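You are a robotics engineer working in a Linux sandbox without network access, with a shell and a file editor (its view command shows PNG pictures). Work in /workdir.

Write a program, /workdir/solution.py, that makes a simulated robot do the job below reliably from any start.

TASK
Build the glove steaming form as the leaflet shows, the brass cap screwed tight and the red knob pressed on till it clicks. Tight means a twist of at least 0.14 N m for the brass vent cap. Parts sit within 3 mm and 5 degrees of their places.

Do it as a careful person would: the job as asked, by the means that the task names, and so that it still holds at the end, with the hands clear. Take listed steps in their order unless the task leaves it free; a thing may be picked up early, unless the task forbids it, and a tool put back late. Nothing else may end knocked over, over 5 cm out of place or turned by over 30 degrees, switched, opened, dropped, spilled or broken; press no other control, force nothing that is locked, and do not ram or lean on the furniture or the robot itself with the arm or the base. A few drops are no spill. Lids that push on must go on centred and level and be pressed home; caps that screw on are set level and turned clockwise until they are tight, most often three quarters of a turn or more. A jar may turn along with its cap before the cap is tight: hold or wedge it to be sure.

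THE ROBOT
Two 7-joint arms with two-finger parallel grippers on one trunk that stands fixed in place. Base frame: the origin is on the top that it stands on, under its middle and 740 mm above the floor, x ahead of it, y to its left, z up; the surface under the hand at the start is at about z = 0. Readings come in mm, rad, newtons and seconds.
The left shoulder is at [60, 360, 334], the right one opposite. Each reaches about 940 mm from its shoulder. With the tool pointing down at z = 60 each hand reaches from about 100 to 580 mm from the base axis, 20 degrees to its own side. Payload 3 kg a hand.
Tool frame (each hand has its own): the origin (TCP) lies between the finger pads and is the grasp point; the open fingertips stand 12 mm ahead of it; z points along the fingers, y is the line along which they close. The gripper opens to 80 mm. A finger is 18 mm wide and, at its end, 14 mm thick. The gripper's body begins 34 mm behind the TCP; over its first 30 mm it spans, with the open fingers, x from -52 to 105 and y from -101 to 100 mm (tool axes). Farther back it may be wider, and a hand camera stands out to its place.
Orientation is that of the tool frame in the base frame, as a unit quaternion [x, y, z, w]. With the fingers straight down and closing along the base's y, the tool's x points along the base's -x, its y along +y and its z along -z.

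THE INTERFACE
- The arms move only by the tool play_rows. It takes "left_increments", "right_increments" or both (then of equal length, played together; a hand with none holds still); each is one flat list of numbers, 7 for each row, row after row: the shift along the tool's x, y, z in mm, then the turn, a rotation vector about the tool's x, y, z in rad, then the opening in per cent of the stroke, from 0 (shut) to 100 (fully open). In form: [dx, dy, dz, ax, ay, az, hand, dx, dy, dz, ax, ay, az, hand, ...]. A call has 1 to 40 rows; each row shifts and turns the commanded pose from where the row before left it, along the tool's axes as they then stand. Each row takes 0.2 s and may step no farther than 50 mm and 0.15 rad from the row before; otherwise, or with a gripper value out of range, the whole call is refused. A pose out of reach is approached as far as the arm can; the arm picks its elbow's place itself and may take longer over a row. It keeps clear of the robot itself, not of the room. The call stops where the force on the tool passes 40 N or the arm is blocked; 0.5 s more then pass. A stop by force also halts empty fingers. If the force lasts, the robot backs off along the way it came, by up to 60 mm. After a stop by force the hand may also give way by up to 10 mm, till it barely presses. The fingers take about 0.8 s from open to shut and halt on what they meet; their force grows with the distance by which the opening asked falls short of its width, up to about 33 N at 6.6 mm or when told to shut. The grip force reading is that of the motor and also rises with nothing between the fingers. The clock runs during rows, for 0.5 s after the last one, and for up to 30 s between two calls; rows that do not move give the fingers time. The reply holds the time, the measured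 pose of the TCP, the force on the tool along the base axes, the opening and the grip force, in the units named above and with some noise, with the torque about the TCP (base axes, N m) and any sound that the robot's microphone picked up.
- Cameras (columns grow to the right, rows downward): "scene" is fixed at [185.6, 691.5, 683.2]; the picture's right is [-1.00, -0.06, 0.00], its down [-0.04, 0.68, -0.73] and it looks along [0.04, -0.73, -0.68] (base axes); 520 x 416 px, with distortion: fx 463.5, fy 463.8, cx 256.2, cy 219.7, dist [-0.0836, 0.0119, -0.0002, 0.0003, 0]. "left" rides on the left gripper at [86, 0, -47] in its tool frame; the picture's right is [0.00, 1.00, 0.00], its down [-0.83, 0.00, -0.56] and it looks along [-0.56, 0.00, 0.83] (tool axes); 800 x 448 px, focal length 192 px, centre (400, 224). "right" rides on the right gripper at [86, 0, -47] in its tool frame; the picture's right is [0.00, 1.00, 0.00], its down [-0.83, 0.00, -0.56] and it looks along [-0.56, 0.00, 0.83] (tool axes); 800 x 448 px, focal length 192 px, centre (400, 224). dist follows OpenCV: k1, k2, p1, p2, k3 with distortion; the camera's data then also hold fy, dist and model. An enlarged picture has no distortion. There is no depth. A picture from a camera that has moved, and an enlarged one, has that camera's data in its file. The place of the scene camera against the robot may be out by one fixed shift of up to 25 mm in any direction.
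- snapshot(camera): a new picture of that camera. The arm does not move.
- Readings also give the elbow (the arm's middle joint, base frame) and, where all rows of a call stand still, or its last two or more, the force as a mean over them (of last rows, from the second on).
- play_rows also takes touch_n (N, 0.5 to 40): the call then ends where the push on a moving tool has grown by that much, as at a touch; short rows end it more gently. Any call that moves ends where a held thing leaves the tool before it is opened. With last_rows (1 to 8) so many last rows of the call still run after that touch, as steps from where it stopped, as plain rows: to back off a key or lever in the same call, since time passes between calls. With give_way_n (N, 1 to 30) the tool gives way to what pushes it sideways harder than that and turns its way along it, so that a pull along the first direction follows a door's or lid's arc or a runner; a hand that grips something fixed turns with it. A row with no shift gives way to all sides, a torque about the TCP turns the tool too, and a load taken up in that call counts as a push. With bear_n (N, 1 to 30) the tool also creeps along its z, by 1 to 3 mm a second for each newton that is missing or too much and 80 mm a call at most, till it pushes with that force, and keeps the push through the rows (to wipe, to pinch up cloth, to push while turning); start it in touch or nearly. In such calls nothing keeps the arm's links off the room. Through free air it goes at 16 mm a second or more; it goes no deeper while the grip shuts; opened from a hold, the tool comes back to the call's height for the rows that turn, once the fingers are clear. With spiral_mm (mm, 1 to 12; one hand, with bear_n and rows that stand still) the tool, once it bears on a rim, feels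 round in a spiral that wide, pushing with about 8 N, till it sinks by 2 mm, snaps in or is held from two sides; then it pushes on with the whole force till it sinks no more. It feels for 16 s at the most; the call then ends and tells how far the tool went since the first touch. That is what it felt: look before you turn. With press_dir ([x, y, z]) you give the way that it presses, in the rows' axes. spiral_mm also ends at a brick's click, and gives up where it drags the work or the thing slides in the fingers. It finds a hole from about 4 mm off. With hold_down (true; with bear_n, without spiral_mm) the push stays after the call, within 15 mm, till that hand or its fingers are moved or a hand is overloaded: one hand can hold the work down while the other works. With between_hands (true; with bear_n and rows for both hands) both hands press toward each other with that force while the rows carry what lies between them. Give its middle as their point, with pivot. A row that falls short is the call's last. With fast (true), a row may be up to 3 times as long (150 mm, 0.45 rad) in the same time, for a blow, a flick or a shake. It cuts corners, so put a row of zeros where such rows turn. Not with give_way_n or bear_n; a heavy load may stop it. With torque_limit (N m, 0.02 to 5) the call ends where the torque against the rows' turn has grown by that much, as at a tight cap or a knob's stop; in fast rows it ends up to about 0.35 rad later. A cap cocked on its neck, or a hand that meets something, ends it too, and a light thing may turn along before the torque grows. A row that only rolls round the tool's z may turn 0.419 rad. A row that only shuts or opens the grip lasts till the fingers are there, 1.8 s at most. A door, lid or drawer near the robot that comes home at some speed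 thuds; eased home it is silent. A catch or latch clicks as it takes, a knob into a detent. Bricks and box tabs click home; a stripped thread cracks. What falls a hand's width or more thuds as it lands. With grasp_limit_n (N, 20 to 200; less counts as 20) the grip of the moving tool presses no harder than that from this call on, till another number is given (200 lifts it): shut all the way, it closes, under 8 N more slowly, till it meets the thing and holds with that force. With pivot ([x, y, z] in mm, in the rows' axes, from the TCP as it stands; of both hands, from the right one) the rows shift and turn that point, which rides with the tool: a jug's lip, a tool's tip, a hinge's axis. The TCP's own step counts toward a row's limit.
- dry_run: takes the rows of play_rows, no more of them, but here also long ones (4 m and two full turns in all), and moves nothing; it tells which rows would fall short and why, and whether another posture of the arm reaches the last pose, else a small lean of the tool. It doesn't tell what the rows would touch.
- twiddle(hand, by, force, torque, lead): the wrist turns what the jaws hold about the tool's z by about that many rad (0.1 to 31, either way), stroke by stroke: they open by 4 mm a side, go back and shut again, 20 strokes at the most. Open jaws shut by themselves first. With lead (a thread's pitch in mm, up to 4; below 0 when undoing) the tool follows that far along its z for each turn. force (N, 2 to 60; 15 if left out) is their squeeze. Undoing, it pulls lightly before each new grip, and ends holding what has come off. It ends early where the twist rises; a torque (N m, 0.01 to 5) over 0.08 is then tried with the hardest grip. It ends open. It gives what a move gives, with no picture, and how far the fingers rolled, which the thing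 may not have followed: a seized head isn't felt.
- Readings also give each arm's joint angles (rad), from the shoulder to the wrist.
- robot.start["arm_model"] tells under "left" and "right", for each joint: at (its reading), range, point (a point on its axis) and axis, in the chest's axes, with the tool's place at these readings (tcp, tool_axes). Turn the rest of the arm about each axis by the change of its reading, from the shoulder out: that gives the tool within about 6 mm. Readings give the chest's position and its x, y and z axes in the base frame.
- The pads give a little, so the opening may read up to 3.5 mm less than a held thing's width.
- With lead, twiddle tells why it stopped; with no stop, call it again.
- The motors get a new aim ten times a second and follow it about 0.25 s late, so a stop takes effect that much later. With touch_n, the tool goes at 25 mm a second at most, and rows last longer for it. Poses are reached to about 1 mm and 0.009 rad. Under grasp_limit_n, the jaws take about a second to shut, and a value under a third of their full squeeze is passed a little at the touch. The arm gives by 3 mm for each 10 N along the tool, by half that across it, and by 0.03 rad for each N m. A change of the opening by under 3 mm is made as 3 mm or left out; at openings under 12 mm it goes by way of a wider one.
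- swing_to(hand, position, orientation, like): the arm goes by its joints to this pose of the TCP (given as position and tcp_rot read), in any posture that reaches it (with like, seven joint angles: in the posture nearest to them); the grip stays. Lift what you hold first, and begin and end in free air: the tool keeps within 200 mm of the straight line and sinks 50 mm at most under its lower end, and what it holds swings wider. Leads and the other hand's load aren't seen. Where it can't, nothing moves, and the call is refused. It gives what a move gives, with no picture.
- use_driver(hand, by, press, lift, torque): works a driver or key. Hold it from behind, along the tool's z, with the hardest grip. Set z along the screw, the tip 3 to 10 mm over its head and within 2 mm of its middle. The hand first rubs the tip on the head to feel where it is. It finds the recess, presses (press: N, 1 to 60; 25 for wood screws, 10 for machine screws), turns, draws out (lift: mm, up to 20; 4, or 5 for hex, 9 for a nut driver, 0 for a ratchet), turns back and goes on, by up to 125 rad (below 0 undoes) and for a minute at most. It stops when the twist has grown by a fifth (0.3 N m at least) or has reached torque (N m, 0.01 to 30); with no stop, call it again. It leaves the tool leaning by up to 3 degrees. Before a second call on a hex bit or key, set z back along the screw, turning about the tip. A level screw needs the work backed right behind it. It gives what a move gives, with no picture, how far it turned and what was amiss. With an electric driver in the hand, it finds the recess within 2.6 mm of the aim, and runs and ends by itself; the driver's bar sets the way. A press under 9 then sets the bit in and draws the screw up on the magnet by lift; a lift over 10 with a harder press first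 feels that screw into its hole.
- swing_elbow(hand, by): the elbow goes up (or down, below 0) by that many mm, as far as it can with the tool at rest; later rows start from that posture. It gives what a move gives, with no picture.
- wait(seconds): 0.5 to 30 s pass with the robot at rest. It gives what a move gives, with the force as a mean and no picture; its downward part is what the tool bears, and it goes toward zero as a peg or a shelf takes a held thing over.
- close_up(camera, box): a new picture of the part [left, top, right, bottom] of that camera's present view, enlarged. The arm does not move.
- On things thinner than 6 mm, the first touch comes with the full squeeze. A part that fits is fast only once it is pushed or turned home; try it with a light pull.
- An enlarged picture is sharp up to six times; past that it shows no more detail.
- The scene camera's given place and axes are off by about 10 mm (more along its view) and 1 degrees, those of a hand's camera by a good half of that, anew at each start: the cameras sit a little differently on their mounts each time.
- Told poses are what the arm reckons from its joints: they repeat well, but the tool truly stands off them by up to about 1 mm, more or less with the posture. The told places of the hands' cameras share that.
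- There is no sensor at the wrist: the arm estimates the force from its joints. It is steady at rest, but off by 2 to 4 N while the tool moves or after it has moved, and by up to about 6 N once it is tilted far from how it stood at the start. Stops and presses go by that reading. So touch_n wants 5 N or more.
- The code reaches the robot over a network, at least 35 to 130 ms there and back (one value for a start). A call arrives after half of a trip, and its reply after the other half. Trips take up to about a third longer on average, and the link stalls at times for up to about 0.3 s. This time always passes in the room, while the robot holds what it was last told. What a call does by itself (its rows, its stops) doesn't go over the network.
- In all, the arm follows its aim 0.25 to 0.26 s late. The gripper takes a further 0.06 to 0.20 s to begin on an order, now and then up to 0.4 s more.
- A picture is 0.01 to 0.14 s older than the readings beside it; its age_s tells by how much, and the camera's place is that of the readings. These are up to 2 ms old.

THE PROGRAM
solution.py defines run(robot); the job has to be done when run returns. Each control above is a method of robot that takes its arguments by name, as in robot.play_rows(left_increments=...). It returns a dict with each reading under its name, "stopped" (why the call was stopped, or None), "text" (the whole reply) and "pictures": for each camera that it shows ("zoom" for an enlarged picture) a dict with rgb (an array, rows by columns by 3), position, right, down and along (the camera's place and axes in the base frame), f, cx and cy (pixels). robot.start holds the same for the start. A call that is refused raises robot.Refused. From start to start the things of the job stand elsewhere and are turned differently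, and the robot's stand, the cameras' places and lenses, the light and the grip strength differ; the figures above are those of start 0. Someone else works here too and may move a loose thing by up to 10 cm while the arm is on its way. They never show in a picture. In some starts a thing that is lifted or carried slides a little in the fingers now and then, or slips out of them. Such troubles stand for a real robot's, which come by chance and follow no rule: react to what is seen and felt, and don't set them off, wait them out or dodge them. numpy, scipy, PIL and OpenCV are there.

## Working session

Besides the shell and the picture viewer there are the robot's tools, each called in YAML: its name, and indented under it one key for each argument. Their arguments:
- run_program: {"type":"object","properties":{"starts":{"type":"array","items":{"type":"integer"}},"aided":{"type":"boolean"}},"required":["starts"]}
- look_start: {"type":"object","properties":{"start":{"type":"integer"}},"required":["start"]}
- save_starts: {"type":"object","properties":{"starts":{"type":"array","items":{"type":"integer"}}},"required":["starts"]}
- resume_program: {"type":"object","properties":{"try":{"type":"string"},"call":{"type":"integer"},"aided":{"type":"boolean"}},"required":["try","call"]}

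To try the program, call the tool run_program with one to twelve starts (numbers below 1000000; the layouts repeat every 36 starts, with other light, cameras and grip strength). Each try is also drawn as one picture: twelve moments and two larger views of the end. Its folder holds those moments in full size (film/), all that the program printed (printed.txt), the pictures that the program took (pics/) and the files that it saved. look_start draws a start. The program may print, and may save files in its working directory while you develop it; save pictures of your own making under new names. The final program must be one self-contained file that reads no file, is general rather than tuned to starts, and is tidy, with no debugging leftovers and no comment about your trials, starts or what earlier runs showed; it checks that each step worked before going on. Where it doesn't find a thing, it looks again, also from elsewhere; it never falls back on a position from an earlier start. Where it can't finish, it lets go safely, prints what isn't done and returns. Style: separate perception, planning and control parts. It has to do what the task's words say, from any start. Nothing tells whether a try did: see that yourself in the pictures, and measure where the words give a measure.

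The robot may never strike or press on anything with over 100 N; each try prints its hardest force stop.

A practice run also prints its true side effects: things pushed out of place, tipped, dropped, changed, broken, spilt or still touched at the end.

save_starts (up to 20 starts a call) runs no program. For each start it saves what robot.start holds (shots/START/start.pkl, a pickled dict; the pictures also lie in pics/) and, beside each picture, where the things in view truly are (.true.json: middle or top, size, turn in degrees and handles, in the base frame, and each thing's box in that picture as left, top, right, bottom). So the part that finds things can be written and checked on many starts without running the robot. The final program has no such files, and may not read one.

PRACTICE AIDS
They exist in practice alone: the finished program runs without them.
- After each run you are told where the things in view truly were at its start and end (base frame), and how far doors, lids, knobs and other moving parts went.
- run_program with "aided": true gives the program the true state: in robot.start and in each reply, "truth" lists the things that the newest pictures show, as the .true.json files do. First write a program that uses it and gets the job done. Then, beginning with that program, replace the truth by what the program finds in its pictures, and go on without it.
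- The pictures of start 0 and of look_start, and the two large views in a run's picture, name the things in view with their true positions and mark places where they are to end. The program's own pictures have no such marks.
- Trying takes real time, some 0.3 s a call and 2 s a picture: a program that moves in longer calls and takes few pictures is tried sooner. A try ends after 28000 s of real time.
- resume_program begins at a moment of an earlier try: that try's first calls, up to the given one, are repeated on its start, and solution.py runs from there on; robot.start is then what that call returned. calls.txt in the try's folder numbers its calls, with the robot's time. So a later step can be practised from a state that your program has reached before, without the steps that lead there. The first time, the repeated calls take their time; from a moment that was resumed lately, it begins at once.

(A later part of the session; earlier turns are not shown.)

```bash
cd /workdir; cat src/d_vision.py src/e_world.py
```

```text
# =============================================================================
# Perception: pictures, and fitting shapes to them
# =============================================================================

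_PITCH = turn(Y, -np.arcsin(0.5624))
MOUNT = pose((85.6, 0.0, -47.4), _PITCH @ turn(Z, np.pi / 2))      # the hand camera's told place on the tool
FOCAL, WIDTH, HEIGHT = 192.2, 800, 448
CLEAR = 0.5                 # the share of a thing's edges that has to show for it to count as seen
NUDGE_SIZES = np.array([0.02] * 3 + [2e-4] * 3)
NUDGES = np.array([nudge(step) for step in np.diag(NUDGE_SIZES)])


class Picture:
    """One picture of a hand camera, with the pose of the tool and of the camera."""

    def __init__(self, shot, place, mount, near=()):
        axes = Rotation.from_matrix(np.c_[shot["right"], shot["down"], shot["along"]]).as_matrix()
        self.tool = pose(place, axes @ MOUNT[:3, :3].T)
        self.frame = self.tool @ mount
        self.focal, self.centre = shot["f"], np.array([shot["cx"], shot["cy"]]) - 0.5
        self.rgb = shot["rgb"]
        self.size = np.array(self.rgb.shape[1::-1])
        self.tones = cv2.GaussianBlur(np.sqrt(self.rgb + np.float32(8)) * 16, (0, 0), 0.7)
        self._slopes, self.blocked = {}, self.cover(near)

    @property
    def eye(self):
        return self.frame[:3, 3]

    @property
    def mount(self):
        return inverse(self.tool) @ self.frame

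    def project(self, points):
        local = (points - self.eye) @ self.frame[:3, :3]
        return local[..., :2] / np.maximum(local[..., 2:], 1.0) * self.focal + self.centre

    def across(self, points, tangents):
        """Where edge points show, and the direction across the edge there."""
        pixels = self.project(points)
        along = unit(self.project(points + 0.2 * tangents) - pixels)
        return pixels, along[..., ::-1] * (-1, 1)

    def shows(self, pixels, border=3):
        """Which pixels lie in the picture, and not on what is right before the lens."""
        inside = np.all((pixels > border) & (pixels < self.size - 1 - border), -1)
        inside[inside] = ~self.blocked[tuple(pixels[inside].astype(int).T[::-1])]
        return inside

    def scale(self, point):
        """Pixels for each mm at a point."""
        return self.focal / max((point - self.eye) @ self.frame[:3, 2], 1.0)

    def on_level(self, pixels, height):
        """The points at a height that show at these pixels."""
        flat = (np.asarray(pixels, float) - self.centre) / self.focal
        rays = np.concatenate([flat, np.ones_like(flat[..., :1])], -1) @ self.frame[:3, :3].T
        return self.eye + rays * (height - self.eye[2]) / np.minimum(rays[..., 2:], -1e-3)

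    def slopes(self, blur):
        """The picture's edge field, spread over so many pixels."""
        if blur not in self._slopes:
            self._slopes[blur] = cv2.GaussianBlur(edge_field(self.tones, 1.0, 12.0), (0, 0), blur) * np.hypot(1, blur / 1.6)
        return self._slopes[blur]

    def cover(self, solids):
        """Which pixels show these solids."""
        mask = np.zeros(self.size[::-1], np.uint8)
        for frame, half, _, _ in solids:
            corners = carry(frame, grid(*zip(-half, half)))
            if np.all((corners - self.eye) @ self.frame[:3, 2] > 1):
                cv2.fillConvexPoly(mask, cv2.convexHull(self.project(corners).astype(np.int32)), 1)
        return mask > 0


def edge_field(image, blur, faint):
    """For each pixel, the direction of the edge there as a doubled angle, and as long as the edge is clear."""
    gx, gy = (cv2.Sobel(image, -1, *order, scale=1 / 8) for order in ((1, 0), (0, 1)))
    field = cv2.GaussianBlur(np.dstack([(gx * gx - gy * gy).sum(2), (2 * gx * gy).sum(2)]), (0, 0), blur)
    return field / (np.linalg.norm(field, axis=2, keepdims=True) + np.float32(faint))


def join(first, second, axis):
    """Two pictures side by side, evened out in brightness along their seam."""
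    ends = first.take([-2, -1], axis).mean(axis) + 1, second.take([0, 1], axis).mean(axis) + 1
    gain = np.sqrt(np.median(ends[1] / ends[0], axis=0))
    return np.concatenate([first * gain, second / gain], axis).clip(0, 255).astype(np.uint8)


def sample(image, pixels):
    """An image's values at sub-pixel places."""
    flat = np.ascontiguousarray(pixels, np.float32).reshape(-1, 2)
    padded = np.resize(flat, (-(-max(len(flat), 1) // 1024) * 1024, 2)).reshape(-1, 1024, 2)
    values = cv2.remap(image, padded, None, cv2.INTER_LINEAR, borderMode=cv2.BORDER_CONSTANT)
    return values.reshape(padded.shape[0] * 1024, -1)[:len(flat)].reshape(pixels.shape[:-1] + image.shape[2:])


def visible_edges(shape, frame, picture, others=()):
    """Points and tangents of the edges that a picture should show, in the shape's frame."""
    back = inverse(frame)
    eye = carry(back, picture.eye)
    points, tangents = shape.rims(eye)
    keep = picture.shows(picture.project(carry(frame, points))) & (angle_between(tangents, eye - points) % np.pi > 0.1)
    keep[keep] = shape.in_sight(points[keep], eye, placed(back, others))
    return points[keep], tangents[keep]


def find_edges(picture, pixels, normals, reach):
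    """Across each expected edge: how far off the nearest clear edge lies (pixels), and how clear it is (0 to 1)."""
    offsets = np.arange(-np.ceil(reach) - 2, np.ceil(reach) + 2.1, 0.5)
    along = normals[:, ::-1] * (1, -1)
    spots = (pixels[:, None, None] + offsets[:, None, None] * normals[:, None, None]
             + np.arange(-2, 3)[:, None] * along[:, None, None])
    profile = sample(picture.tones, np.clip(spots, 0, picture.size - 1)).mean(2)
    slope = np.linalg.norm(profile[:, 2:] - profile[:, :-2], axis=2)
    left, middle, right = slope[:, :-2], slope[:, 1:-1], slope[:, 2:]
    clarity = middle ** 2 / (middle ** 2 + 3.0 ** 2)
    merit = ((middle >= left) & (middle > right)) * clarity * middle ** 0.3 * np.exp(-(offsets[2:-2] / reach) ** 2)
    rows, best = np.arange(len(pixels)), merit.argmax(1)
    a, b, c = left[rows, best], middle[rows, best], right[rows, best]
    found = offsets[2:-2][best] + np.clip(0.25 * (a - c) / np.minimum(a - 2 * b + c, -1e-6), -0.3, 0.3)
    field = sample(picture.slopes(0.3), pixels + found[:, None] * normals)
    aligned = np.sum(unit(field) * doubled(normals), 1) > 0.5
    return found, clarity[rows, best] * aligned * (merit[rows, best] > 0)


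def doubled(normals):
    return np.stack([normals[..., 0] ** 2 - normals[..., 1] ** 2, 2 * normals[..., 0] * normals[..., 1]], -1)


def edge_scores(shape, frame, shifts, picture, blur, others=()):
    """How well the shape's edges lie on those of the picture, for each of many poses near a frame."""
    points, tangents = visible_edges(shape, frame, picture, others)
    if len(points) < 8:
        return np.zeros(len(shifts))
    every = max(1, len(points) // 90)
    points, tangents = points[::every], tangents[::every]
    _, normals = picture.across(carry(frame, points), tangents @ frame[:3, :3].T)
    field = sample(picture.slopes(blur), picture.project(carry(shifts, points)))
    return np.sum(field * doubled(normals), -1).mean(1)


class Fit:
    """A pose found in pictures, and the share of the expected edges that were really there."""

    def __init__(self, frame, share=0.0, count=0):
        self.frame, self.share, self.count = frame, share, count


def measure(shape, frame, picture, reach, others=()):
    """For each edge point: how it would move in the picture with a nudge of the shape and with one of the tool,
    how far off the picture's edge lies, and how clear that is."""
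    points, tangents = visible_edges(shape, frame, picture, others)
    pixels, normals = picture.across(carry(frame, points), tangents @ frame[:3, :3].T)
    moves = np.concatenate([frame @ NUDGES, picture.tool @ inverse(NUDGES) @ inverse(picture.tool) @ frame])
    rates = np.sum((picture.project(carry(moves, points)) - pixels) * normals, -1).T / np.tile(NUDGE_SIZES, 2)
    return (rates, *find_edges(picture, pixels, normals, reach))


def solve(rates, misses, weights, reach, drift, spread):
    """The step that best takes away the misses, heedless of stray ones and held back by a prior."""
    step, spread = np.zeros(len(drift)), np.maximum(spread, 1e-6)
    for width in np.geomspace(reach, max(0.6, reach / 4), 5):
        trusted = rates.T * weights / (1 + ((misses - rates @ step) / width) ** 2) ** 2
        step = np.linalg.solve(trusted @ rates + np.diag(spread ** -2.0), trusted @ misses - drift / spread ** 2)
    return step


def fit(shape, frame, pictures, spread, reach=(8, 5, 3, 2, 2), others=()):
    """Move a shape till its edges lie on those in the pictures.

    spread tells how far it may be from the first pose: three shifts and three turns in its own axes."""
    first, result = frame, Fit(frame)
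    for pixels_off in reach:
        measures = [measure(shape, frame, picture, pixels_off, others) for picture in pictures]
        rates, misses, weights = map(np.concatenate, zip(*measures))
        if len(misses) < 8:
            return Fit(frame)
        step = solve(rates[:, :6], misses, weights, pixels_off, difference(first, frame), spread)
        frame = frame @ nudge(step)
        good = (np.abs(misses - rates[:, :6] @ step) < 1.3) & (weights > 0.3)
        result = Fit(frame, good.mean(), good.sum())
    return result


def find_mount(picture, opening):
    """Where the camera really sits on the tool, from a picture of the gripper's own fingers."""
    jaws = jaw_edges(opening)
    shifts = grid(np.arange(-18, 19), np.arange(-18, 19), np.arange(-30, 31, 2.5)) @ picture.frame[:3, :3].T
    guesses = shifted(np.repeat(picture.tool[None], len(shifts), 0), shifts)
    guess = guesses[edge_scores(jaws, picture.tool, guesses, picture, 2.5).argmax()]
    return fit(jaws, guess, [picture], (9, 9, 9, 0.03, 0.03, 0.03), (6, 4, 3, 2, 2))


def search(shape, frame, axes, picture, steps, spread, others):
    """Fit a shape near a pose, starting from the best of many steps away from it.

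    The steps and the spread count along the axes of a pose of their own."""
    local = shape.at(inverse(axes) @ frame)
    guesses = axes @ pose(steps[:, :3], Rotation.from_rotvec(steps[:, 3:]).as_matrix())
    scores = edge_scores(local, axes, guesses, picture, max(2.0, 0.8 * picture.scale(axes[:3, 3])), others)
    reach = np.geomspace(max(4.0, 1.5 * picture.scale(axes[:3, 3])), 2, 4).tolist() + [2]
    found, other = (fit(local, guess, [picture], spread, reach, others) for guess in (axes, guesses[scores.argmax()]))
    if other.count > 1.15 * found.count + 2 and other.share > found.share:
        found = other
    found.frame = found.frame @ inverse(axes) @ frame
    return found


def find_on_table(thing, picture, others, shape=None):
    """The pose of a thing that rests within a few mm of where it is thought to be."""
    turns = [0.0] if thing.round and thing.upright else np.radians(np.arange(-6, 7, 2))
    steps = grid(np.arange(-9, 9.1, 1.5), np.arange(-9, 9.1, 1.5), [0], [0], [0], turns)
    return search(shape or thing.shape, thing.frame, pose(thing.middle), picture, steps,
                  (3, 3, 0.2, 1e-4, 1e-4, 0.04 * (len(turns) > 1)), others)


def find_in_hand(thing, frame, picture, others):
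    """The pose of a held part, which may have slid and turned between the pads."""
    steps = grid(np.arange(-6, 6.1, 1.5), [0], np.arange(-6, 6.1, 1.5), [0], np.radians(np.arange(-16, 17, 4)), [0])
    down, best = picture.tool[:3, :3] @ (picture.tool[2, :3] * (-1, 0, -1)), None
    for slide in (0, 8, 16, 24):
        found = search(thing.shape, shifted(frame, slide * down), picture.tool, picture, steps, (1.0, 0.5, 1.0, 0.008, 0.015, 0.008), others)
        if not best or found.share > best.share + 0.12 and found.count > best.count:
            best = found
        if best.share > 0.8:
            break
    return best


def find_seated(thing, picture, others):
    """The pose of a part on the form, which may stand proud of its place."""
    steps = grid([0], [0], np.arange(-2, 14.1, 1.0), [0], [0], [0])
    return search(thing.shape, thing.frame, pose(thing.frame[:3, 3]), picture, steps, (0.3, 0.3, 4, 0.01, 0.01, 0.005), others)


def adjust_cameras(things, views):
    """Correct the cameras' places, so that all pictures agree on where the things are.

    views gives for each camera its picture of the gripper's open fingers, then its pictures of the table.
    They all share the camera's error on its mount; each of the latter has a small one of its own."""
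    unknowns, spread, measures = things + sum(views, []), [(9, 9, 0, 0, 0, 0.1)] * len(things), []
    for close, *pictures in views:
        spread += [(2, 2, 2, 0.02, 0.02, 0.02)] + [(0.1, 0.1, 0.1, 2e-4, 2e-4, 2e-4)] * len(pictures)
        for thing, picture in [(None, close)] + [(thing, picture) for thing in things for picture in pictures]:
            found = find_on_table(thing, picture, ()) if thing else Fit(close.tool, 1.0)
            rates, misses, weights = measure(thing.shape if thing else jaw_edges(80.0), found.frame, picture, 2)
            whole = np.zeros((len(misses), len(unknowns), 6))
            whole[:, unknowns.index(close)] = whole[:, unknowns.index(picture)] = rates[:, 6:]
            if thing:
                whole[:, unknowns.index(thing)] = rates[:, :6]
                misses -= rates[:, :6] @ difference(found.frame, thing.frame)
            measures.append((whole.reshape(-1, 6 * len(unknowns)), misses, weights * (found.share > 1.2 * CLEAR)))
    steps = solve(*map(np.concatenate, zip(*measures)), 8, np.zeros(6 * len(unknowns)), np.ravel(spread)).reshape(-1, 6)
    for close, *pictures in views:
        for picture in [close] + pictures:
            step = steps[unknowns.index(close)] + (picture is not close) * steps[unknowns.index(picture)]
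            picture.frame = picture.tool @ nudge(step) @ picture.mount


# =============================================================================
# Perception: what is where on the table
# =============================================================================

CELL, CORNER, MAP_SIZE = 2.0, np.array([-20.0, -860.0]), (340, 800)        # the map of the table, in cells along x and y
TINTS = {"cap": "brass", "knob": "red", **dict.fromkeys(DIGITS, "grey")}

# Before the table has been seen: as high as the leaflet and the parts may stand. After that: what no picture shows.
UNSEEN = solid((530, 0, 135), (420, 1500, 270)) + solid((300, 0, 55), (640, 1500, 110))
CLUTTER_HEIGHT = 45.0
FAR_SIDE = solid((660, 0, CLUTTER_HEIGHT / 2), (100, 1700, CLUTTER_HEIGHT))


class Stance:
    """A way that a kind of thing rests on the table, and how to search for it: by its outline at one height,
    at each of some turns (degrees). The doubts are the other poses that the same outline may stand for."""

    def __init__(self, kind, height, turns=(0,), doubts=(np.eye(4),), rest=np.eye(4)):
        self.kind, self.height, self.turns, self.doubts, self.rest = kind, height, np.radians(turns), doubts, rest


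EITHER_WAY = pose(rotation=turn(Z, [0, np.pi]))
STANCES = [
    Stance("base", 22, range(0, 180, 4), EITHER_WAY), Stance("rack", RACK_HEIGHT, range(0, 180, 3)),
    Stance("leaflet", 0, np.arange(-135, -44, 1.5), pose(grid(range(-42, 43, 7), [0], [0]))),
    Stance("cuff", CUFF_HEIGHT, range(0, 180, 10), EITHER_WAY), Stance("palm", PALM_HEIGHT, range(0, 180, 6), EITHER_WAY),
    Stance("cap", 15), Stance("knob", 17),
    *(Stance(kind, length - size / 2) for kind, (size, length) in DIGITS.items()),
    *(Stance(kind, size / 2, range(0, 360, 10), rest=lying(kind)) for kind, (size, _) in DIGITS.items()),
]


def to_table(cells):
    return CORNER + CELL * np.asarray(cells, float)


def square(size):
    return np.ones((int(size / CELL) | 1,) * 2, np.uint8)


class Survey:
    """Pictures of the whole table, laid onto level planes to search for things of a known shape."""

    def __init__(self, pictures):
        self.pictures, self._fields = pictures, {}
        self.hues = [self._hues(picture) for picture in pictures]
        self.green = [self._green(hues) for hues in self.hues]
        self.bare = np.max([self._from_above(picture, green & ~picture.blocked, 0.0)
                            for picture, green in zip(pictures, self.green)], 0)
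        self.top = np.zeros_like(self.bare)
        wide = cv2.morphologyEx(self.bare, cv2.MORPH_OPEN, square(50))
        if wide.any():
            cv2.fillConvexPoly(self.top, cv2.convexHull(cv2.findNonZero(wide)), 1)

    @staticmethod
    def _hues(picture):
        """How green, how warm and how light each pixel is."""
        red, green, blue = cv2.split(np.log(cv2.GaussianBlur(picture.rgb.astype(np.float32), (0, 0), 1.2) + 8))
        return np.dstack([green - (red + blue) / 2, (red - blue) / 2, green / 5])

    @staticmethod
    def _green(hues):
        """Which pixels have the table's colour."""
        some = hues[::8, ::8].reshape(-1, 3)
        some = some[np.abs(some[:, 1]) < 0.25]
        green, warm, _ = np.median(some[some[:, 0] >= np.percentile(some[:, 0], 60)], 0)
        return np.hypot(np.minimum(hues[..., 0] - green, 0), hues[..., 1] - warm) < 0.45 * green

    @staticmethod
    def _from_above(picture, image, height):
        """What goes with a picture's pixels, laid onto the map at a height."""
        cells = grid((100, 200), (300, 500))
        pixels = picture.project(np.c_[to_table(cells), np.full(4, height)])
        warp = cv2.getPerspectiveTransform(cells.astype(np.float32), pixels.astype(np.float32))
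        return cv2.warpPerspective(image.astype(np.uint8) if image.dtype == bool else image, warp, MAP_SIZE,
                                   flags=cv2.INTER_LINEAR | cv2.WARP_INVERSE_MAP)

    def _field(self, height):
        """The edges at a height, as the pictures agree on them."""
        if height not in self._fields:
            total, views = 0.0, 0.5
            for picture, hues in zip(self.pictures, self.hues):
                seen = cv2.erode(self._from_above(picture, ~picture.blocked, height), square(14))[..., None]
                total, views = total + seen * edge_field(self._from_above(picture, hues, height), 0.5, 4e-4), views + seen
            self._fields[height] = (total / views).astype(np.float32)
        return self._fields[height]

    def guesses(self, stance, count):
        """The poses on the table at which the outline of a stance shows best."""
        shape, eye = SHAPES[stance.kind].at(stance.rest), 1e4 * Z
        points, tangents = shape.rims(eye)
        keep = (np.abs(points[:, 2] - stance.height) < 5) & (np.abs(tangents[:, 2]) < 0.3) & shape.in_sight(points, eye)
        points, normals = points[keep], unit(np.cross(tangents[keep], Z))
        span = np.linalg.norm(points[:, :2], axis=1).max()
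        coarse = int(span / 60) + 1
        cell, half = CELL * coarse, int(span / CELL / coarse) + 2
        field = cv2.GaussianBlur(self._field(stance.height), (0, 0), 0.7 * coarse)[::coarse, ::coarse]
        best, angles = np.zeros(field.shape[:2], np.float32), np.zeros(field.shape[:2])
        for angle in stance.turns:
            columns, rows = np.round((points @ turn(Z, angle).T)[:, :2] / cell).astype(int).T + half
            kernel = np.zeros((2 * half + 1, 2 * half + 1, 2), np.float32)
            np.add.at(kernel, (rows, columns), doubled(normals @ turn(Z, angle).T))
            score = sum(cv2.filter2D(field[..., k], -1, kernel[..., k], borderType=cv2.BORDER_CONSTANT) for k in (0, 1))
            angles[score > best] = angle
            best = np.maximum(best, score)
        best *= cv2.dilate(self.top, square(max(span, 20)))[::coarse, ::coarse]
        for _ in range(count):
            spot = cv2.minMaxLoc(best)[3]
            cv2.circle(best, spot, int(0.5 * span / cell) + 2, 0, -1)
            yield pose((*to_table(np.multiply(spot, coarse)), 0), turn(Z, angles[spot[::-1]]))

    def tint(self, point):
        """The colour that a point has in most pictures."""
        tints = ["unseen"]
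        for picture, hues, table in zip(self.pictures, self.hues, self.green):
            pixel = picture.project(point[None])
            if picture.shows(pixel)[0]:
                spot = tuple(pixel[0, ::-1].astype(int))
                green, warm, _ = hues[spot]
                tints.insert(0, "table" if table[spot] else "red" if green < -0.22 else "brass" if warm > 0.25 else "grey")
        return max(tints, key=lambda tint: tints.count(tint) - 0.5 * (tint in ("table", "unseen")))

    def check(self, stance, guess, others, shape=None):
        """The thing that fits the pictures near a guess, and the share of its edges that shows."""
        shape, turning = (shape or SHAPES[stance.kind]).at(stance.rest), 0.05 * (len(stance.turns) > 1)
        found = max((fit(shape, guess @ doubt, self.pictures, (4, 4, 0, 0, 0, turning), (7, 4, 2), others) for doubt in stance.doubts),
                    key=lambda found: found.share)
        thing = Thing(stance.kind, found.frame @ stance.rest)
        if thing.kind in DIGITS:
            found.share *= 0.55 + min(self.shine(thing), 0.55)
        tint = self.tint(np.r_[thing.middle[:2], stance.height + stance.rest[2, 3] * thing.upright])
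        return found.share * (found.count > 15) * (tint == TINTS.get(stance.kind, tint)), thing

    def best(self, stance, shape=None):
        return max((self.check(stance, guess, (), shape) for guess in self.guesses(stance, 2)), key=lambda pair: pair[0])

    def shine(self, digit):
        """How much brighter than its surroundings the round tip of a thumb or finger is, which tells its length."""
        size, length = DIGITS[digit.kind]
        centre, circle, gains = carry(digit.frame, (length - size / 2) * Z), turn(Z, np.arange(16) * np.pi / 8)[:, :2, 0], []
        for picture in self.pictures:
            pixels = picture.project(centre) + picture.scale(centre) * size * np.multiply.outer((0.09, 0.24, 0.68), circle)
            if picture.shows(pixels).all():
                blue = np.log(sample(picture.rgb, pixels)[..., 2] + 8.0)
                gains.append(blue[:2].mean() - np.median(blue[2]))
        return np.sum(gains) / (len(gains) + 0.2)

    def clutter(self, known):
        """Boxes around whatever else lies on the table."""
        views = sum(cv2.erode(self._from_above(picture, ~picture.cover(known) & ~picture.blocked, 0.0), square(16))
                    for picture in self.pictures)
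        unknown = cv2.morphologyEx(self.top * (views > 0) * (1 - self.bare), cv2.MORPH_OPEN, square(20))
        boxes = []
        for column, row, columns, rows, _ in cv2.connectedComponentsWithStats(unknown)[2][1:]:
            low, high = to_table((column, row)) - 4, to_table((column + columns, row + rows)) + 4
            high[0] = high[0] if high[0] < 530 else 700
            boxes += solid((*(low + high) / 2, CLUTTER_HEIGHT / 2), (*(high - low), CLUTTER_HEIGHT), 15)
        return boxes

    def spots(self):
        """Places well inside the table's edges, and in easy reach."""
        spots = grid(np.arange(200, 480, 20), np.arange(-460, 461, 20), [15])
        columns, rows = ((spots[:, :2] - CORNER) / CELL).astype(int).T
        return spots[cv2.erode(self.top, square(140))[rows, columns] > 0]


class World:
    """The loose things, the parts that sit on the base, and whatever else is in the way."""

    def __init__(self):
        self.loose, self.mounted, self.clutter, self.base, self.spots = [], [], UNSEEN, None, None

    def solids(self, *without):
        things = self.loose + self.mounted + ([self.base] if self.base else [])
        return self.clutter + [part for thing in things if thing not in without for part in thing.solids]

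    def form(self):
        """The base with its parts, as one shape."""
        shape = SHAPES["base"]
        for part in self.mounted:
            shape = shape + part.shape.at(inverse(self.base.frame) @ part.frame)
        return shape

    def move_base(self, frame):
        self.base = self.base or Thing("base", frame)
        for part in self.mounted:
            part.frame = frame @ inverse(self.base.frame) @ part.frame
        self.base.frame = frame

    def update(self, views, wanted):
        """Find the base, the rack, the leaflet and the wanted parts; returns which of the first three are missing."""
        pictures = [picture for _, *pictures in views for picture in pictures]
        survey = Survey(pictures)
        adjust_cameras([survey.best(stance)[1] for stance in STANCES
                        if stance.kind in wanted + ["base", "rack"] and stance.kind not in DIGITS], views)
        survey, self.loose, missing = Survey(pictures), [], []
        for stance in STANCES[:3]:
            shape = self.form() if stance.kind == "base" else None
            share, thing = survey.best(stance, shape)
            if share < 0.8 * CLEAR:
                missing.append(stance.kind)
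            elif shape:
                self.move_base(thing.frame)
            else:
                self.loose.append(thing)
        self.clutter = POLE + ARM_FEET
        self._add_parts(survey, list(wanted))
        self.clutter, self.spots = UNSEEN if "leaflet" in missing else FAR_SIDE + survey.clutter(self.solids()), survey.spots()
        return missing

    def _add_parts(self, survey, wanted):
        """Take the clearest of all parts that seem to be there, as long as they are wanted and have room."""
        racks, others = [thing for thing in self.loose if thing.kind == "rack"], self.solids()
        guesses = [(stance, guess) for stance in STANCES if stance.kind in wanted for guess in survey.guesses(stance, 6)]
        guesses += [(Stance(kind, length - size / 2, rest=pose((0, 0, RACK_HEIGHT - PEG))), rack.frame @ pose((x, 0, 0)))
                    for rack in racks for x in RACK_HOLES for kind, (size, length) in DIGITS.items() if kind in wanted]
        found = [survey.check(stance, guess, others) for stance, guess in guesses
                 if self._has_room(Thing(stance.kind, guess @ stance.rest))]
        for share, thing in sorted(found, key=lambda pair: -pair[0]):
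            if share > CLEAR and thing.kind in wanted and self._has_room(thing):
                wanted.remove(thing.kind)
                self.loose.append(thing)

    def _has_room(self, thing):
        """Whether a thing would stand neither in nor on another one, save in the rack."""
        core = carry(thing.frame, thing.shape.edges[::4, :3] * (0.5, 0.5, 1))
        in_rack = thing.upright and thing.frame[2, 3] > 1
        core = core[core[:, 2] > RACK_HEIGHT + 4] if in_rack else np.vstack([core, core * (1, 1, 0) + Z])
        return distance(self.solids(), core, 5.0).min() > 0
```

```bash
cd /workdir; cat src/f_kinematics.py src/g_room.py
```

```text
# =============================================================================
# Planning: kinematics
# =============================================================================

# Spheres (link, x, y, z, radius) that cover an arm stretched straight up, from its shoulder.
ARM_SPHERES = np.array(
    [(1, 0, y, 0, 60) for y in (-75, -25, 25, 75)]
    + [(2, 0, -30, 70, 60), (2, 0, 30, 70, 60), (2, 0, 0, 125, 62), (2, 0, 0, 175, 60)]
    + [(3, 0, 0, 220, 60), (3, 30, 0, 265, 64)] + [(3, 82, y, 316, 58) for y in (-55, 0, 55)]
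    + [(4, 25, 0, 370, 66), (4, 0, 0, 420, 60)]
    + [(5, 0, 0, 475, 60)] + [(5, 0, y, z, r) for s in (-1, 1) for y, z, r in
                              ((s * 35, 525, 50), (s * 70, 580, 42), (s * 82, 635, 42), (s * 72, 700, 56))]
    + [(6, 0, 0, 700, 58), (6, -45, 0, 690, 56), (6, -88, 0, 662, 48), (6, -88, 0, 700, 48),
       (6, -88, 0, 738, 48), (7, -88, 0, 775, 48)], float)


class Kinematics:
    """Forward and inverse kinematics of one arm, built from the robot's own arm model."""

    def __init__(self, start, hand):
        model = start["arm_model"][hand]
        chest = pose(start["chest position"], np.transpose(start["chest axes"]))
        self.limits = np.array(model["range"])
        self.points, self.axes = carry(chest, model["point"]), unit(model["axis"]) @ chest[:3, :3].T
        self.tool = chest @ pose(model["tcp"], Rotation.from_matrix(np.transpose(model["tool_axes"])).as_matrix())
        links = self.links(-np.array(model["at"]))
        self.points = np.array([carry(f, p) for f, p in zip(links, self.points)])
        self.axes = np.array([f[:3, :3] @ a for f, a in zip(links, self.axes)])
        self.tool = links[6] @ self.tool
        self.shoulder, self.wrist = self.points[1], self.points[5]
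        self.side = np.sign(self.shoulder[1])

    def joint(self, index, angle):
        rotation = turn(self.axes[index], angle)
        return pose(self.points[index] - rotation @ self.points[index], rotation)

    def links(self, joints):
        """How each of the seven links has moved from the stretched posture."""
        frames = [self.joint(0, joints[..., 0])]
        for index in range(1, 7):
            frames.append(frames[-1] @ self.joint(index, joints[..., index]))
        return np.stack(frames, -3)

    def forward(self, joints):
        return self.links(np.asarray(joints, float))[..., 6, :, :] @ self.tool

    def spheres(self, links):
        """Centres of the arm's spheres for the link poses."""
        frames = links[..., ARM_SPHERES[:, 0].astype(int) - 1, :3, :]
        centres = np.c_[ARM_SPHERES[:, 1:4] + self.shoulder, np.ones(len(ARM_SPHERES))]
        return (frames @ centres[..., None])[..., 0]

    def slack(self, joints):
        """Distance of the nearest joint from its end."""
        return np.minimum(joints - self.limits[:, 0], self.limits[:, 1] - joints).min(-1)

    def postures(self, targets, count=44):
        """All postures for each tool pose, over a range of the last joint; NaN where there is none."""
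        last = np.linspace(*self.limits[6], count + 2)[1:-1]
        moved = (targets @ inverse(self.tool))[:, None] @ self.joint(6, -last)
        reach = np.linalg.norm(carry(moved, self.wrist) - self.shoulder, axis=-1)
        upper, fore = self.shoulder - self.points[3], self.wrist - self.points[3]
        a, b = np.linalg.norm(upper), np.linalg.norm(fore)
        with np.errstate(invalid="ignore"):
            elbow = self._angle(3, fore, upper) % (2 * np.pi) - np.arccos((a * a + b * b - reach ** 2) / (2 * a * b))
            before = carry(self.joint(3, -elbow), self.shoulder) - self.wrist
            after = carry(inverse(moved), self.shoulder) - self.wrist
            found = []
            for sign in (1, -1):
                roll, bend = self._two_turns(4, 5, after, before, sign)
                outer = turn(self.axes[3], elbow) @ turn(self.axes[4], roll) @ turn(self.axes[5], bend)
                inner = moved[..., :3, :3] @ np.swapaxes(outer, -1, -2)
                for lean in (1, -1):
                    first, second = self._two_turns(0, 1, self.axes[2], inner @ self.axes[2], lean)
                    rest = np.swapaxes(turn(self.axes[0], first) @ turn(self.axes[1], second), -1, -2) @ inner
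                    third = self._angle(2, self.axes[1], rest @ self.axes[1])
                    found.append(np.stack([first, second, third, elbow, roll, bend, last + 0 * elbow], -1))
        return np.concatenate(found, 1)

    def _angle(self, index, start, end):
        """The turn of a joint that takes one direction to another."""
        axis = self.axes[index]
        return np.arctan2(np.cross(start, end) @ axis, np.sum(start * end, -1) - (start @ axis) * (end @ axis))

    def _two_turns(self, outer, inner, start, end, sign):
        """The turns of two joints with square, crossing axes that take one vector to another."""
        u, v = end @ self.axes[outer], start @ self.axes[inner] + 0 * end[..., 0]
        w = sign * np.sqrt(np.sum(end * end, -1) - u * u - v * v)
        middle = np.stack([u, v, w], -1) @ [self.axes[outer], self.axes[inner], np.cross(self.axes[outer], self.axes[inner])]
        return self._angle(outer, middle, end), self._angle(inner, start + 0 * end, middle)

    def follow(self, joints, targets, rounds=6):
        """The postures that reach the tool poses with the least joint motion; NaN where they do not."""
        joints = np.array(joints, float)
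        for _ in range(rounds):
            links = self.links(joints)
            tool = links[:, 6] @ self.tool
            error = np.c_[(targets[:, :3, 3] - tool[:, :3, 3]) / 300,
                          0.5 * np.cross(tool[:, :3, :3], targets[:, :3, :3], axis=1).sum(2)]
            axes = np.einsum("njab,jb->nja", links[..., :3, :3], self.axes)
            points = np.einsum("njab,jb->nja", links[..., :3, :3], self.points) + links[..., :3, 3]
            jacobian = np.concatenate([np.cross(axes, tool[:, None, :3, 3] - points) / 300, axes], 2)
            square = np.swapaxes(jacobian, 1, 2) @ jacobian + 2e-4 * np.eye(6)
            joints += np.clip(jacobian @ np.linalg.solve(square, error[..., None]), -0.4, 0.4)[..., 0]
        joints[~(np.linalg.norm(error, axis=1) < 3e-3)] = np.nan
        return joints



# =============================================================================
# Planning: clearance and ways for one arm
# =============================================================================

# The table, its far rim and the camera pole; and how far the robot keeps its hands from the feet of its arms.
FIXTURES = solid((0, 0, -500), (4000, 4000, 1000)) + solid((1200, 0, 250), (1000, 4000, 500)) + POLE
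ARM_KEEP_OUT = [part for y in (-355, 355) for part in rod(61, y, 0, 390, 198)]

# Spheres (x, y, z, radius) that cover the gripper's body and camera, in the tool's frame.
BODY_SPHERES = np.array(
    [(x, y, -41, 7) for x in (-13, 13) for y in np.linspace(-94, 94, 15)]
    + [(0, y, -56, 22) for y in np.linspace(-80, 80, 9)] + [(0, y, -80, 31) for y in np.linspace(-70, 70, 7)]
    + [(x, y, -93, 12) for x in (-14, 14) for y in (-89, 89)]
    + [(x, y, z, 8) for x in (-44, -32) for y in (-8, 8) for z in (-53, -73)]
    + [(91.7, y, -65.3, 17) for y in (-4, 4)] + [(70, 0, -78, 14), (52, 0, -86, 14), (35, 0, -94, 14)]
    + [(0, 0, -128, 45)] + [(-k, side * k, -130, 26) for k in (30, 50) for side in (-1, 1)], float)
JAW_SPHERES = np.array([(x, y, z, 4.5) for x in (-4.3, 4.3) for y in (4.5, 10) for z in (-1.5, 7.5)]
                       + [(x * side, y, z, r) for side in (-1, 1) for x, y, z, r in
                          ((4.5, 14.5, -10, 5.5), (5, 19.5, -18.5, 5.5), (4, 19.5, -28, 7))])
NO_LOAD = np.zeros((0, 4))
FAR = 40.0          # a clearance beyond which more does not count


def jaw_spheres(opening):
    spheres = JAW_SPHERES + (0, opening / 2, 0, 0)
    return np.vstack([spheres, spheres * (1, -1, 1, 1)])


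def load_spheres(shape, frame):
    """Spheres that outline a part held at a pose in the tool's frame."""
    edges = shape.edges[::max(1, len(shape.edges) // 30)]
    return np.c_[carry(frame, edges[:, :3]), edges[:, 6] + 1]


def arm_solids(arm, joints):
    """An arm with its gripper, as something for the other arm to keep well clear of."""
    links = arm.links(joints)
    tool = links[6] @ arm.tool
    solids = [part for centre, radius in zip(arm.spheres(links), ARM_SPHERES[:, 4] + 25)
              for part in solid(centre, [2 * radius] * 3, radius, radius)]
    return solids + placed(tool, solid((0, 0, -70), (110, 204, 160), 20) + solid((70, 0, -75), (80, 30, 56)))


def gap(solids, centres, radii):
    if not len(radii):
        return np.full(centres.shape[:-2], FAR)
    return np.minimum((distance(solids, centres, FAR + radii.max()) - radii).min(-1), FAR)


def crowding(clearance, wanted):
    """A cost that rises as a clearance shrinks, and is infinite once it is gone."""
    with np.errstate(invalid="ignore"):
        return np.where(clearance > 0, np.clip(1 - clearance / wanted, 0, 1) ** 2, np.inf)


class Room:
    """The free space of one arm among the given solids."""

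    def __init__(self, arm, solids):
        self.arm, self.solids = arm, FIXTURES + solids

    def jaw_gap(self, tools, opening, load=NO_LOAD, more=()):
        spheres = np.vstack([jaw_spheres(opening), load])
        return gap(self.solids + ARM_FEET + list(more), carry(tools, spheres[:, :3]), spheres[:, 3])

    def body_gap(self, tools, more=()):
        centres = carry(tools, BODY_SPHERES[:, :3])
        return gap(self.solids + ARM_FEET + ARM_KEEP_OUT + list(more), centres, BODY_SPHERES[:, 3])

    def arm_gap(self, joints):
        """Clearance of the arm's links from the room, and of its far end from its own upper arm."""
        links = self.arm.links(joints)
        centres, radii = self.arm.spheres(links), ARM_SPHERES[:, 4]
        outer = np.r_[4:len(radii)]
        room = np.minimum(gap(self.solids, centres[..., outer, :], radii[outer]),
                          gap(ARM_FEET, centres[..., 15:, :], radii[15:]))
        large = BODY_SPHERES[BODY_SPHERES[:, 3] > 15]
        far = np.concatenate([centres[..., -6:, :], carry(links[..., 6, :, :] @ self.arm.tool, large[:, :3])], -2)
        apart = np.linalg.norm(far[..., :, None, :] - centres[..., None, :9, :], axis=-1)
        own = (apart - np.r_[radii[-6:], large[:, 3]][:, None] - radii[:9]).min((-1, -2))
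        return np.minimum(room, own)

    def blindness(self, eyes, point):
        """A cost for camera places that are too close to something, or from which a point is hidden."""
        rays = point + (eyes[:, None] - point) * np.linspace(0.1, 1, 16)[:, None]
        gaps = distance(self.solids, rays, FAR)
        return 2.0 * (gaps.min(1) < 1) + 6 * np.clip(1 - gaps[:, -1] / FAR, 0, 1) ** 2

    def strain(self, joints):
        """A cost for postures near a joint's end, stretched out or twisted."""
        slack = np.minimum(joints - self.arm.limits[:, 0], self.arm.limits[:, 1] - joints)
        cost = (3 * crowding(slack - 0.08, 0.45).sum(-1) + 3 * crowding(joints[..., 3] - 0.6, 0.4)
                + np.clip(joints[..., 0] - 1.0, 0, 0.2) * 3 + 0.15 * (np.abs(joints[..., 2]) + np.abs(joints[..., 4])))
        return np.nan_to_num(cost, nan=np.inf, posinf=np.inf)

    def reach(self, tools, moves=(), near=None):
        """For each tool pose the cost of its best posture and that posture, such that the arm can
        go on from there through the moves (each a stack of tool poses, one for each of the first)."""
        joints = self.arm.postures(tools)
        cost = self.strain(joints)
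        if near is not None:
            cost += 0.04 * np.nan_to_num(np.abs(joints - near).sum(-1))
        cost[cost > np.sort(cost, 1)[:, [29]]] = np.inf
        able = np.isfinite(cost)
        cost[able] += 2 * crowding(self.arm_gap(joints[able]) - 8, 30)
        order = np.argsort(cost, 1)[:, :5]
        joints, cost = np.take_along_axis(joints, order[..., None], 1), np.take_along_axis(cost, order, 1)
        rows, columns = np.nonzero(np.isfinite(cost))
        moved, worst = joints[rows, columns], np.zeros(len(rows))
        for targets in moves if len(rows) else ():
            before, moved = moved, self.arm.follow(moved, targets[rows])
            lost = ~(np.abs(moved - before).max(1) < 1.2)
            moved[lost] = before[lost]
            worst = np.maximum(worst, self.strain(moved) + 2 * crowding(self.arm_gap(moved) - 8, 30))
            worst[lost] = np.inf
        cost[rows, columns] = np.maximum(cost[rows, columns], worst) + 0.1 * cost[rows, columns]
        best = cost.argmin(1)
        return cost.min(1), joints[np.arange(len(tools)), best]

    def swing_gap(self, joints, opening, load):
        tools = self.arm.forward(joints)
        return np.minimum(np.minimum(self.jaw_gap(tools, opening, load), self.body_gap(tools)), self.arm_gap(joints))

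    def route(self, start, goal, opening, load=NO_LOAD):
        """Postures that lead from one posture to another, clear of everything; None if there are none."""
        ends = np.array([start, goal])
        random = np.random.default_rng(0)
        raised = [self.arm.follow(ends, shifted(self.arm.forward(ends), (0, 0, rise)), 10) for rise in (50, 110, 190, 280)]
        stops = np.vstack([ends] + raised + [(a + b) / 2 for a, b in raised])
        known = {}
        for scatter in (0.0, 0.3, 0.6, 1.0):
            if scatter:
                pairs = stops[random.integers(len(stops), size=(2, 60))]
                stops = np.vstack([stops, pairs.mean(0) + random.normal(0, scatter, (60, 7))])
            stops = stops[(self.arm.slack(stops) > 0.05) | (np.arange(len(stops)) < 2)]
            gaps = self.swing_gap(stops, opening, load)
            keep = (gaps > min(gaps[:2].min(), 20)) | (np.arange(len(stops)) < max(2, len(known) and count))
            stops, gaps, count = stops[keep], gaps[keep], keep.sum()
            lengths = np.linalg.norm((stops[:, None] - stops) * (1, 1, 0.8, 0.8, 0.5, 0.5, 0.3), axis=2) + 0.3
            while True:
                for (a, b), clear in known.items():
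                    if not clear:
                        lengths[a, b] = lengths[b, a] = np.inf
                before = dijkstra(lengths, indices=1, return_predecessors=True)[1]
                if before[0] < 0 or len(known) > 100 + 300 * scatter:
                    break
                way = [0]
                while way[-1] != 1:
                    way.append(before[way[-1]])
                for a, b in zip(way, way[1:]):
                    if (a, b) not in known:
                        known[a, b] = self._clear(stops[a], stops[b], gaps[a], gaps[b], opening, load)
                    if not known[a, b]:
                        break
                else:
                    return [q for a, b in zip(way, way[1:]) for q in self._split(stops[a], stops[b])]
        return None

    def _clear(self, first, last, first_gap, last_gap, opening, load):
        """Whether the arm keeps its distance all along a swing; near the ends it need only not get closer."""
        travel = np.abs(last - first) @ (500, 500, 350, 400, 200, 220, 100) / 1.6
        shares = np.linspace(0, 1, int(travel / 18) + 3)[1:-1]
        wanted = np.minimum(22, np.minimum(first_gap - 1.5 + 0.08 * travel * shares, last_gap - 1.5 + 0.08 * travel * (1 - shares)))
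        joints = first + shares[:, None] * (last - first)
        return all(np.all(self.swing_gap(joints[part], opening, load) > wanted[part])
                   for part in (np.s_[::5], np.s_[:]))

    def _split(self, first, last):
        """A swing, halved until each piece keeps near its straight line."""
        shares = np.linspace(0, 1, 9)[:, None]
        places = self.arm.forward(first + shares * (last - first))[:, :3, 3]
        bow = np.linalg.norm(places - places[0] - shares * (places[-1] - places[0]), axis=1).max()
        if bow < 110 and places[:, 2].min() > places[[0, -1], 2].min() - 25:
            return [last]
        return self._split(first, (first + last) / 2) + self._split((first + last) / 2, last)
```

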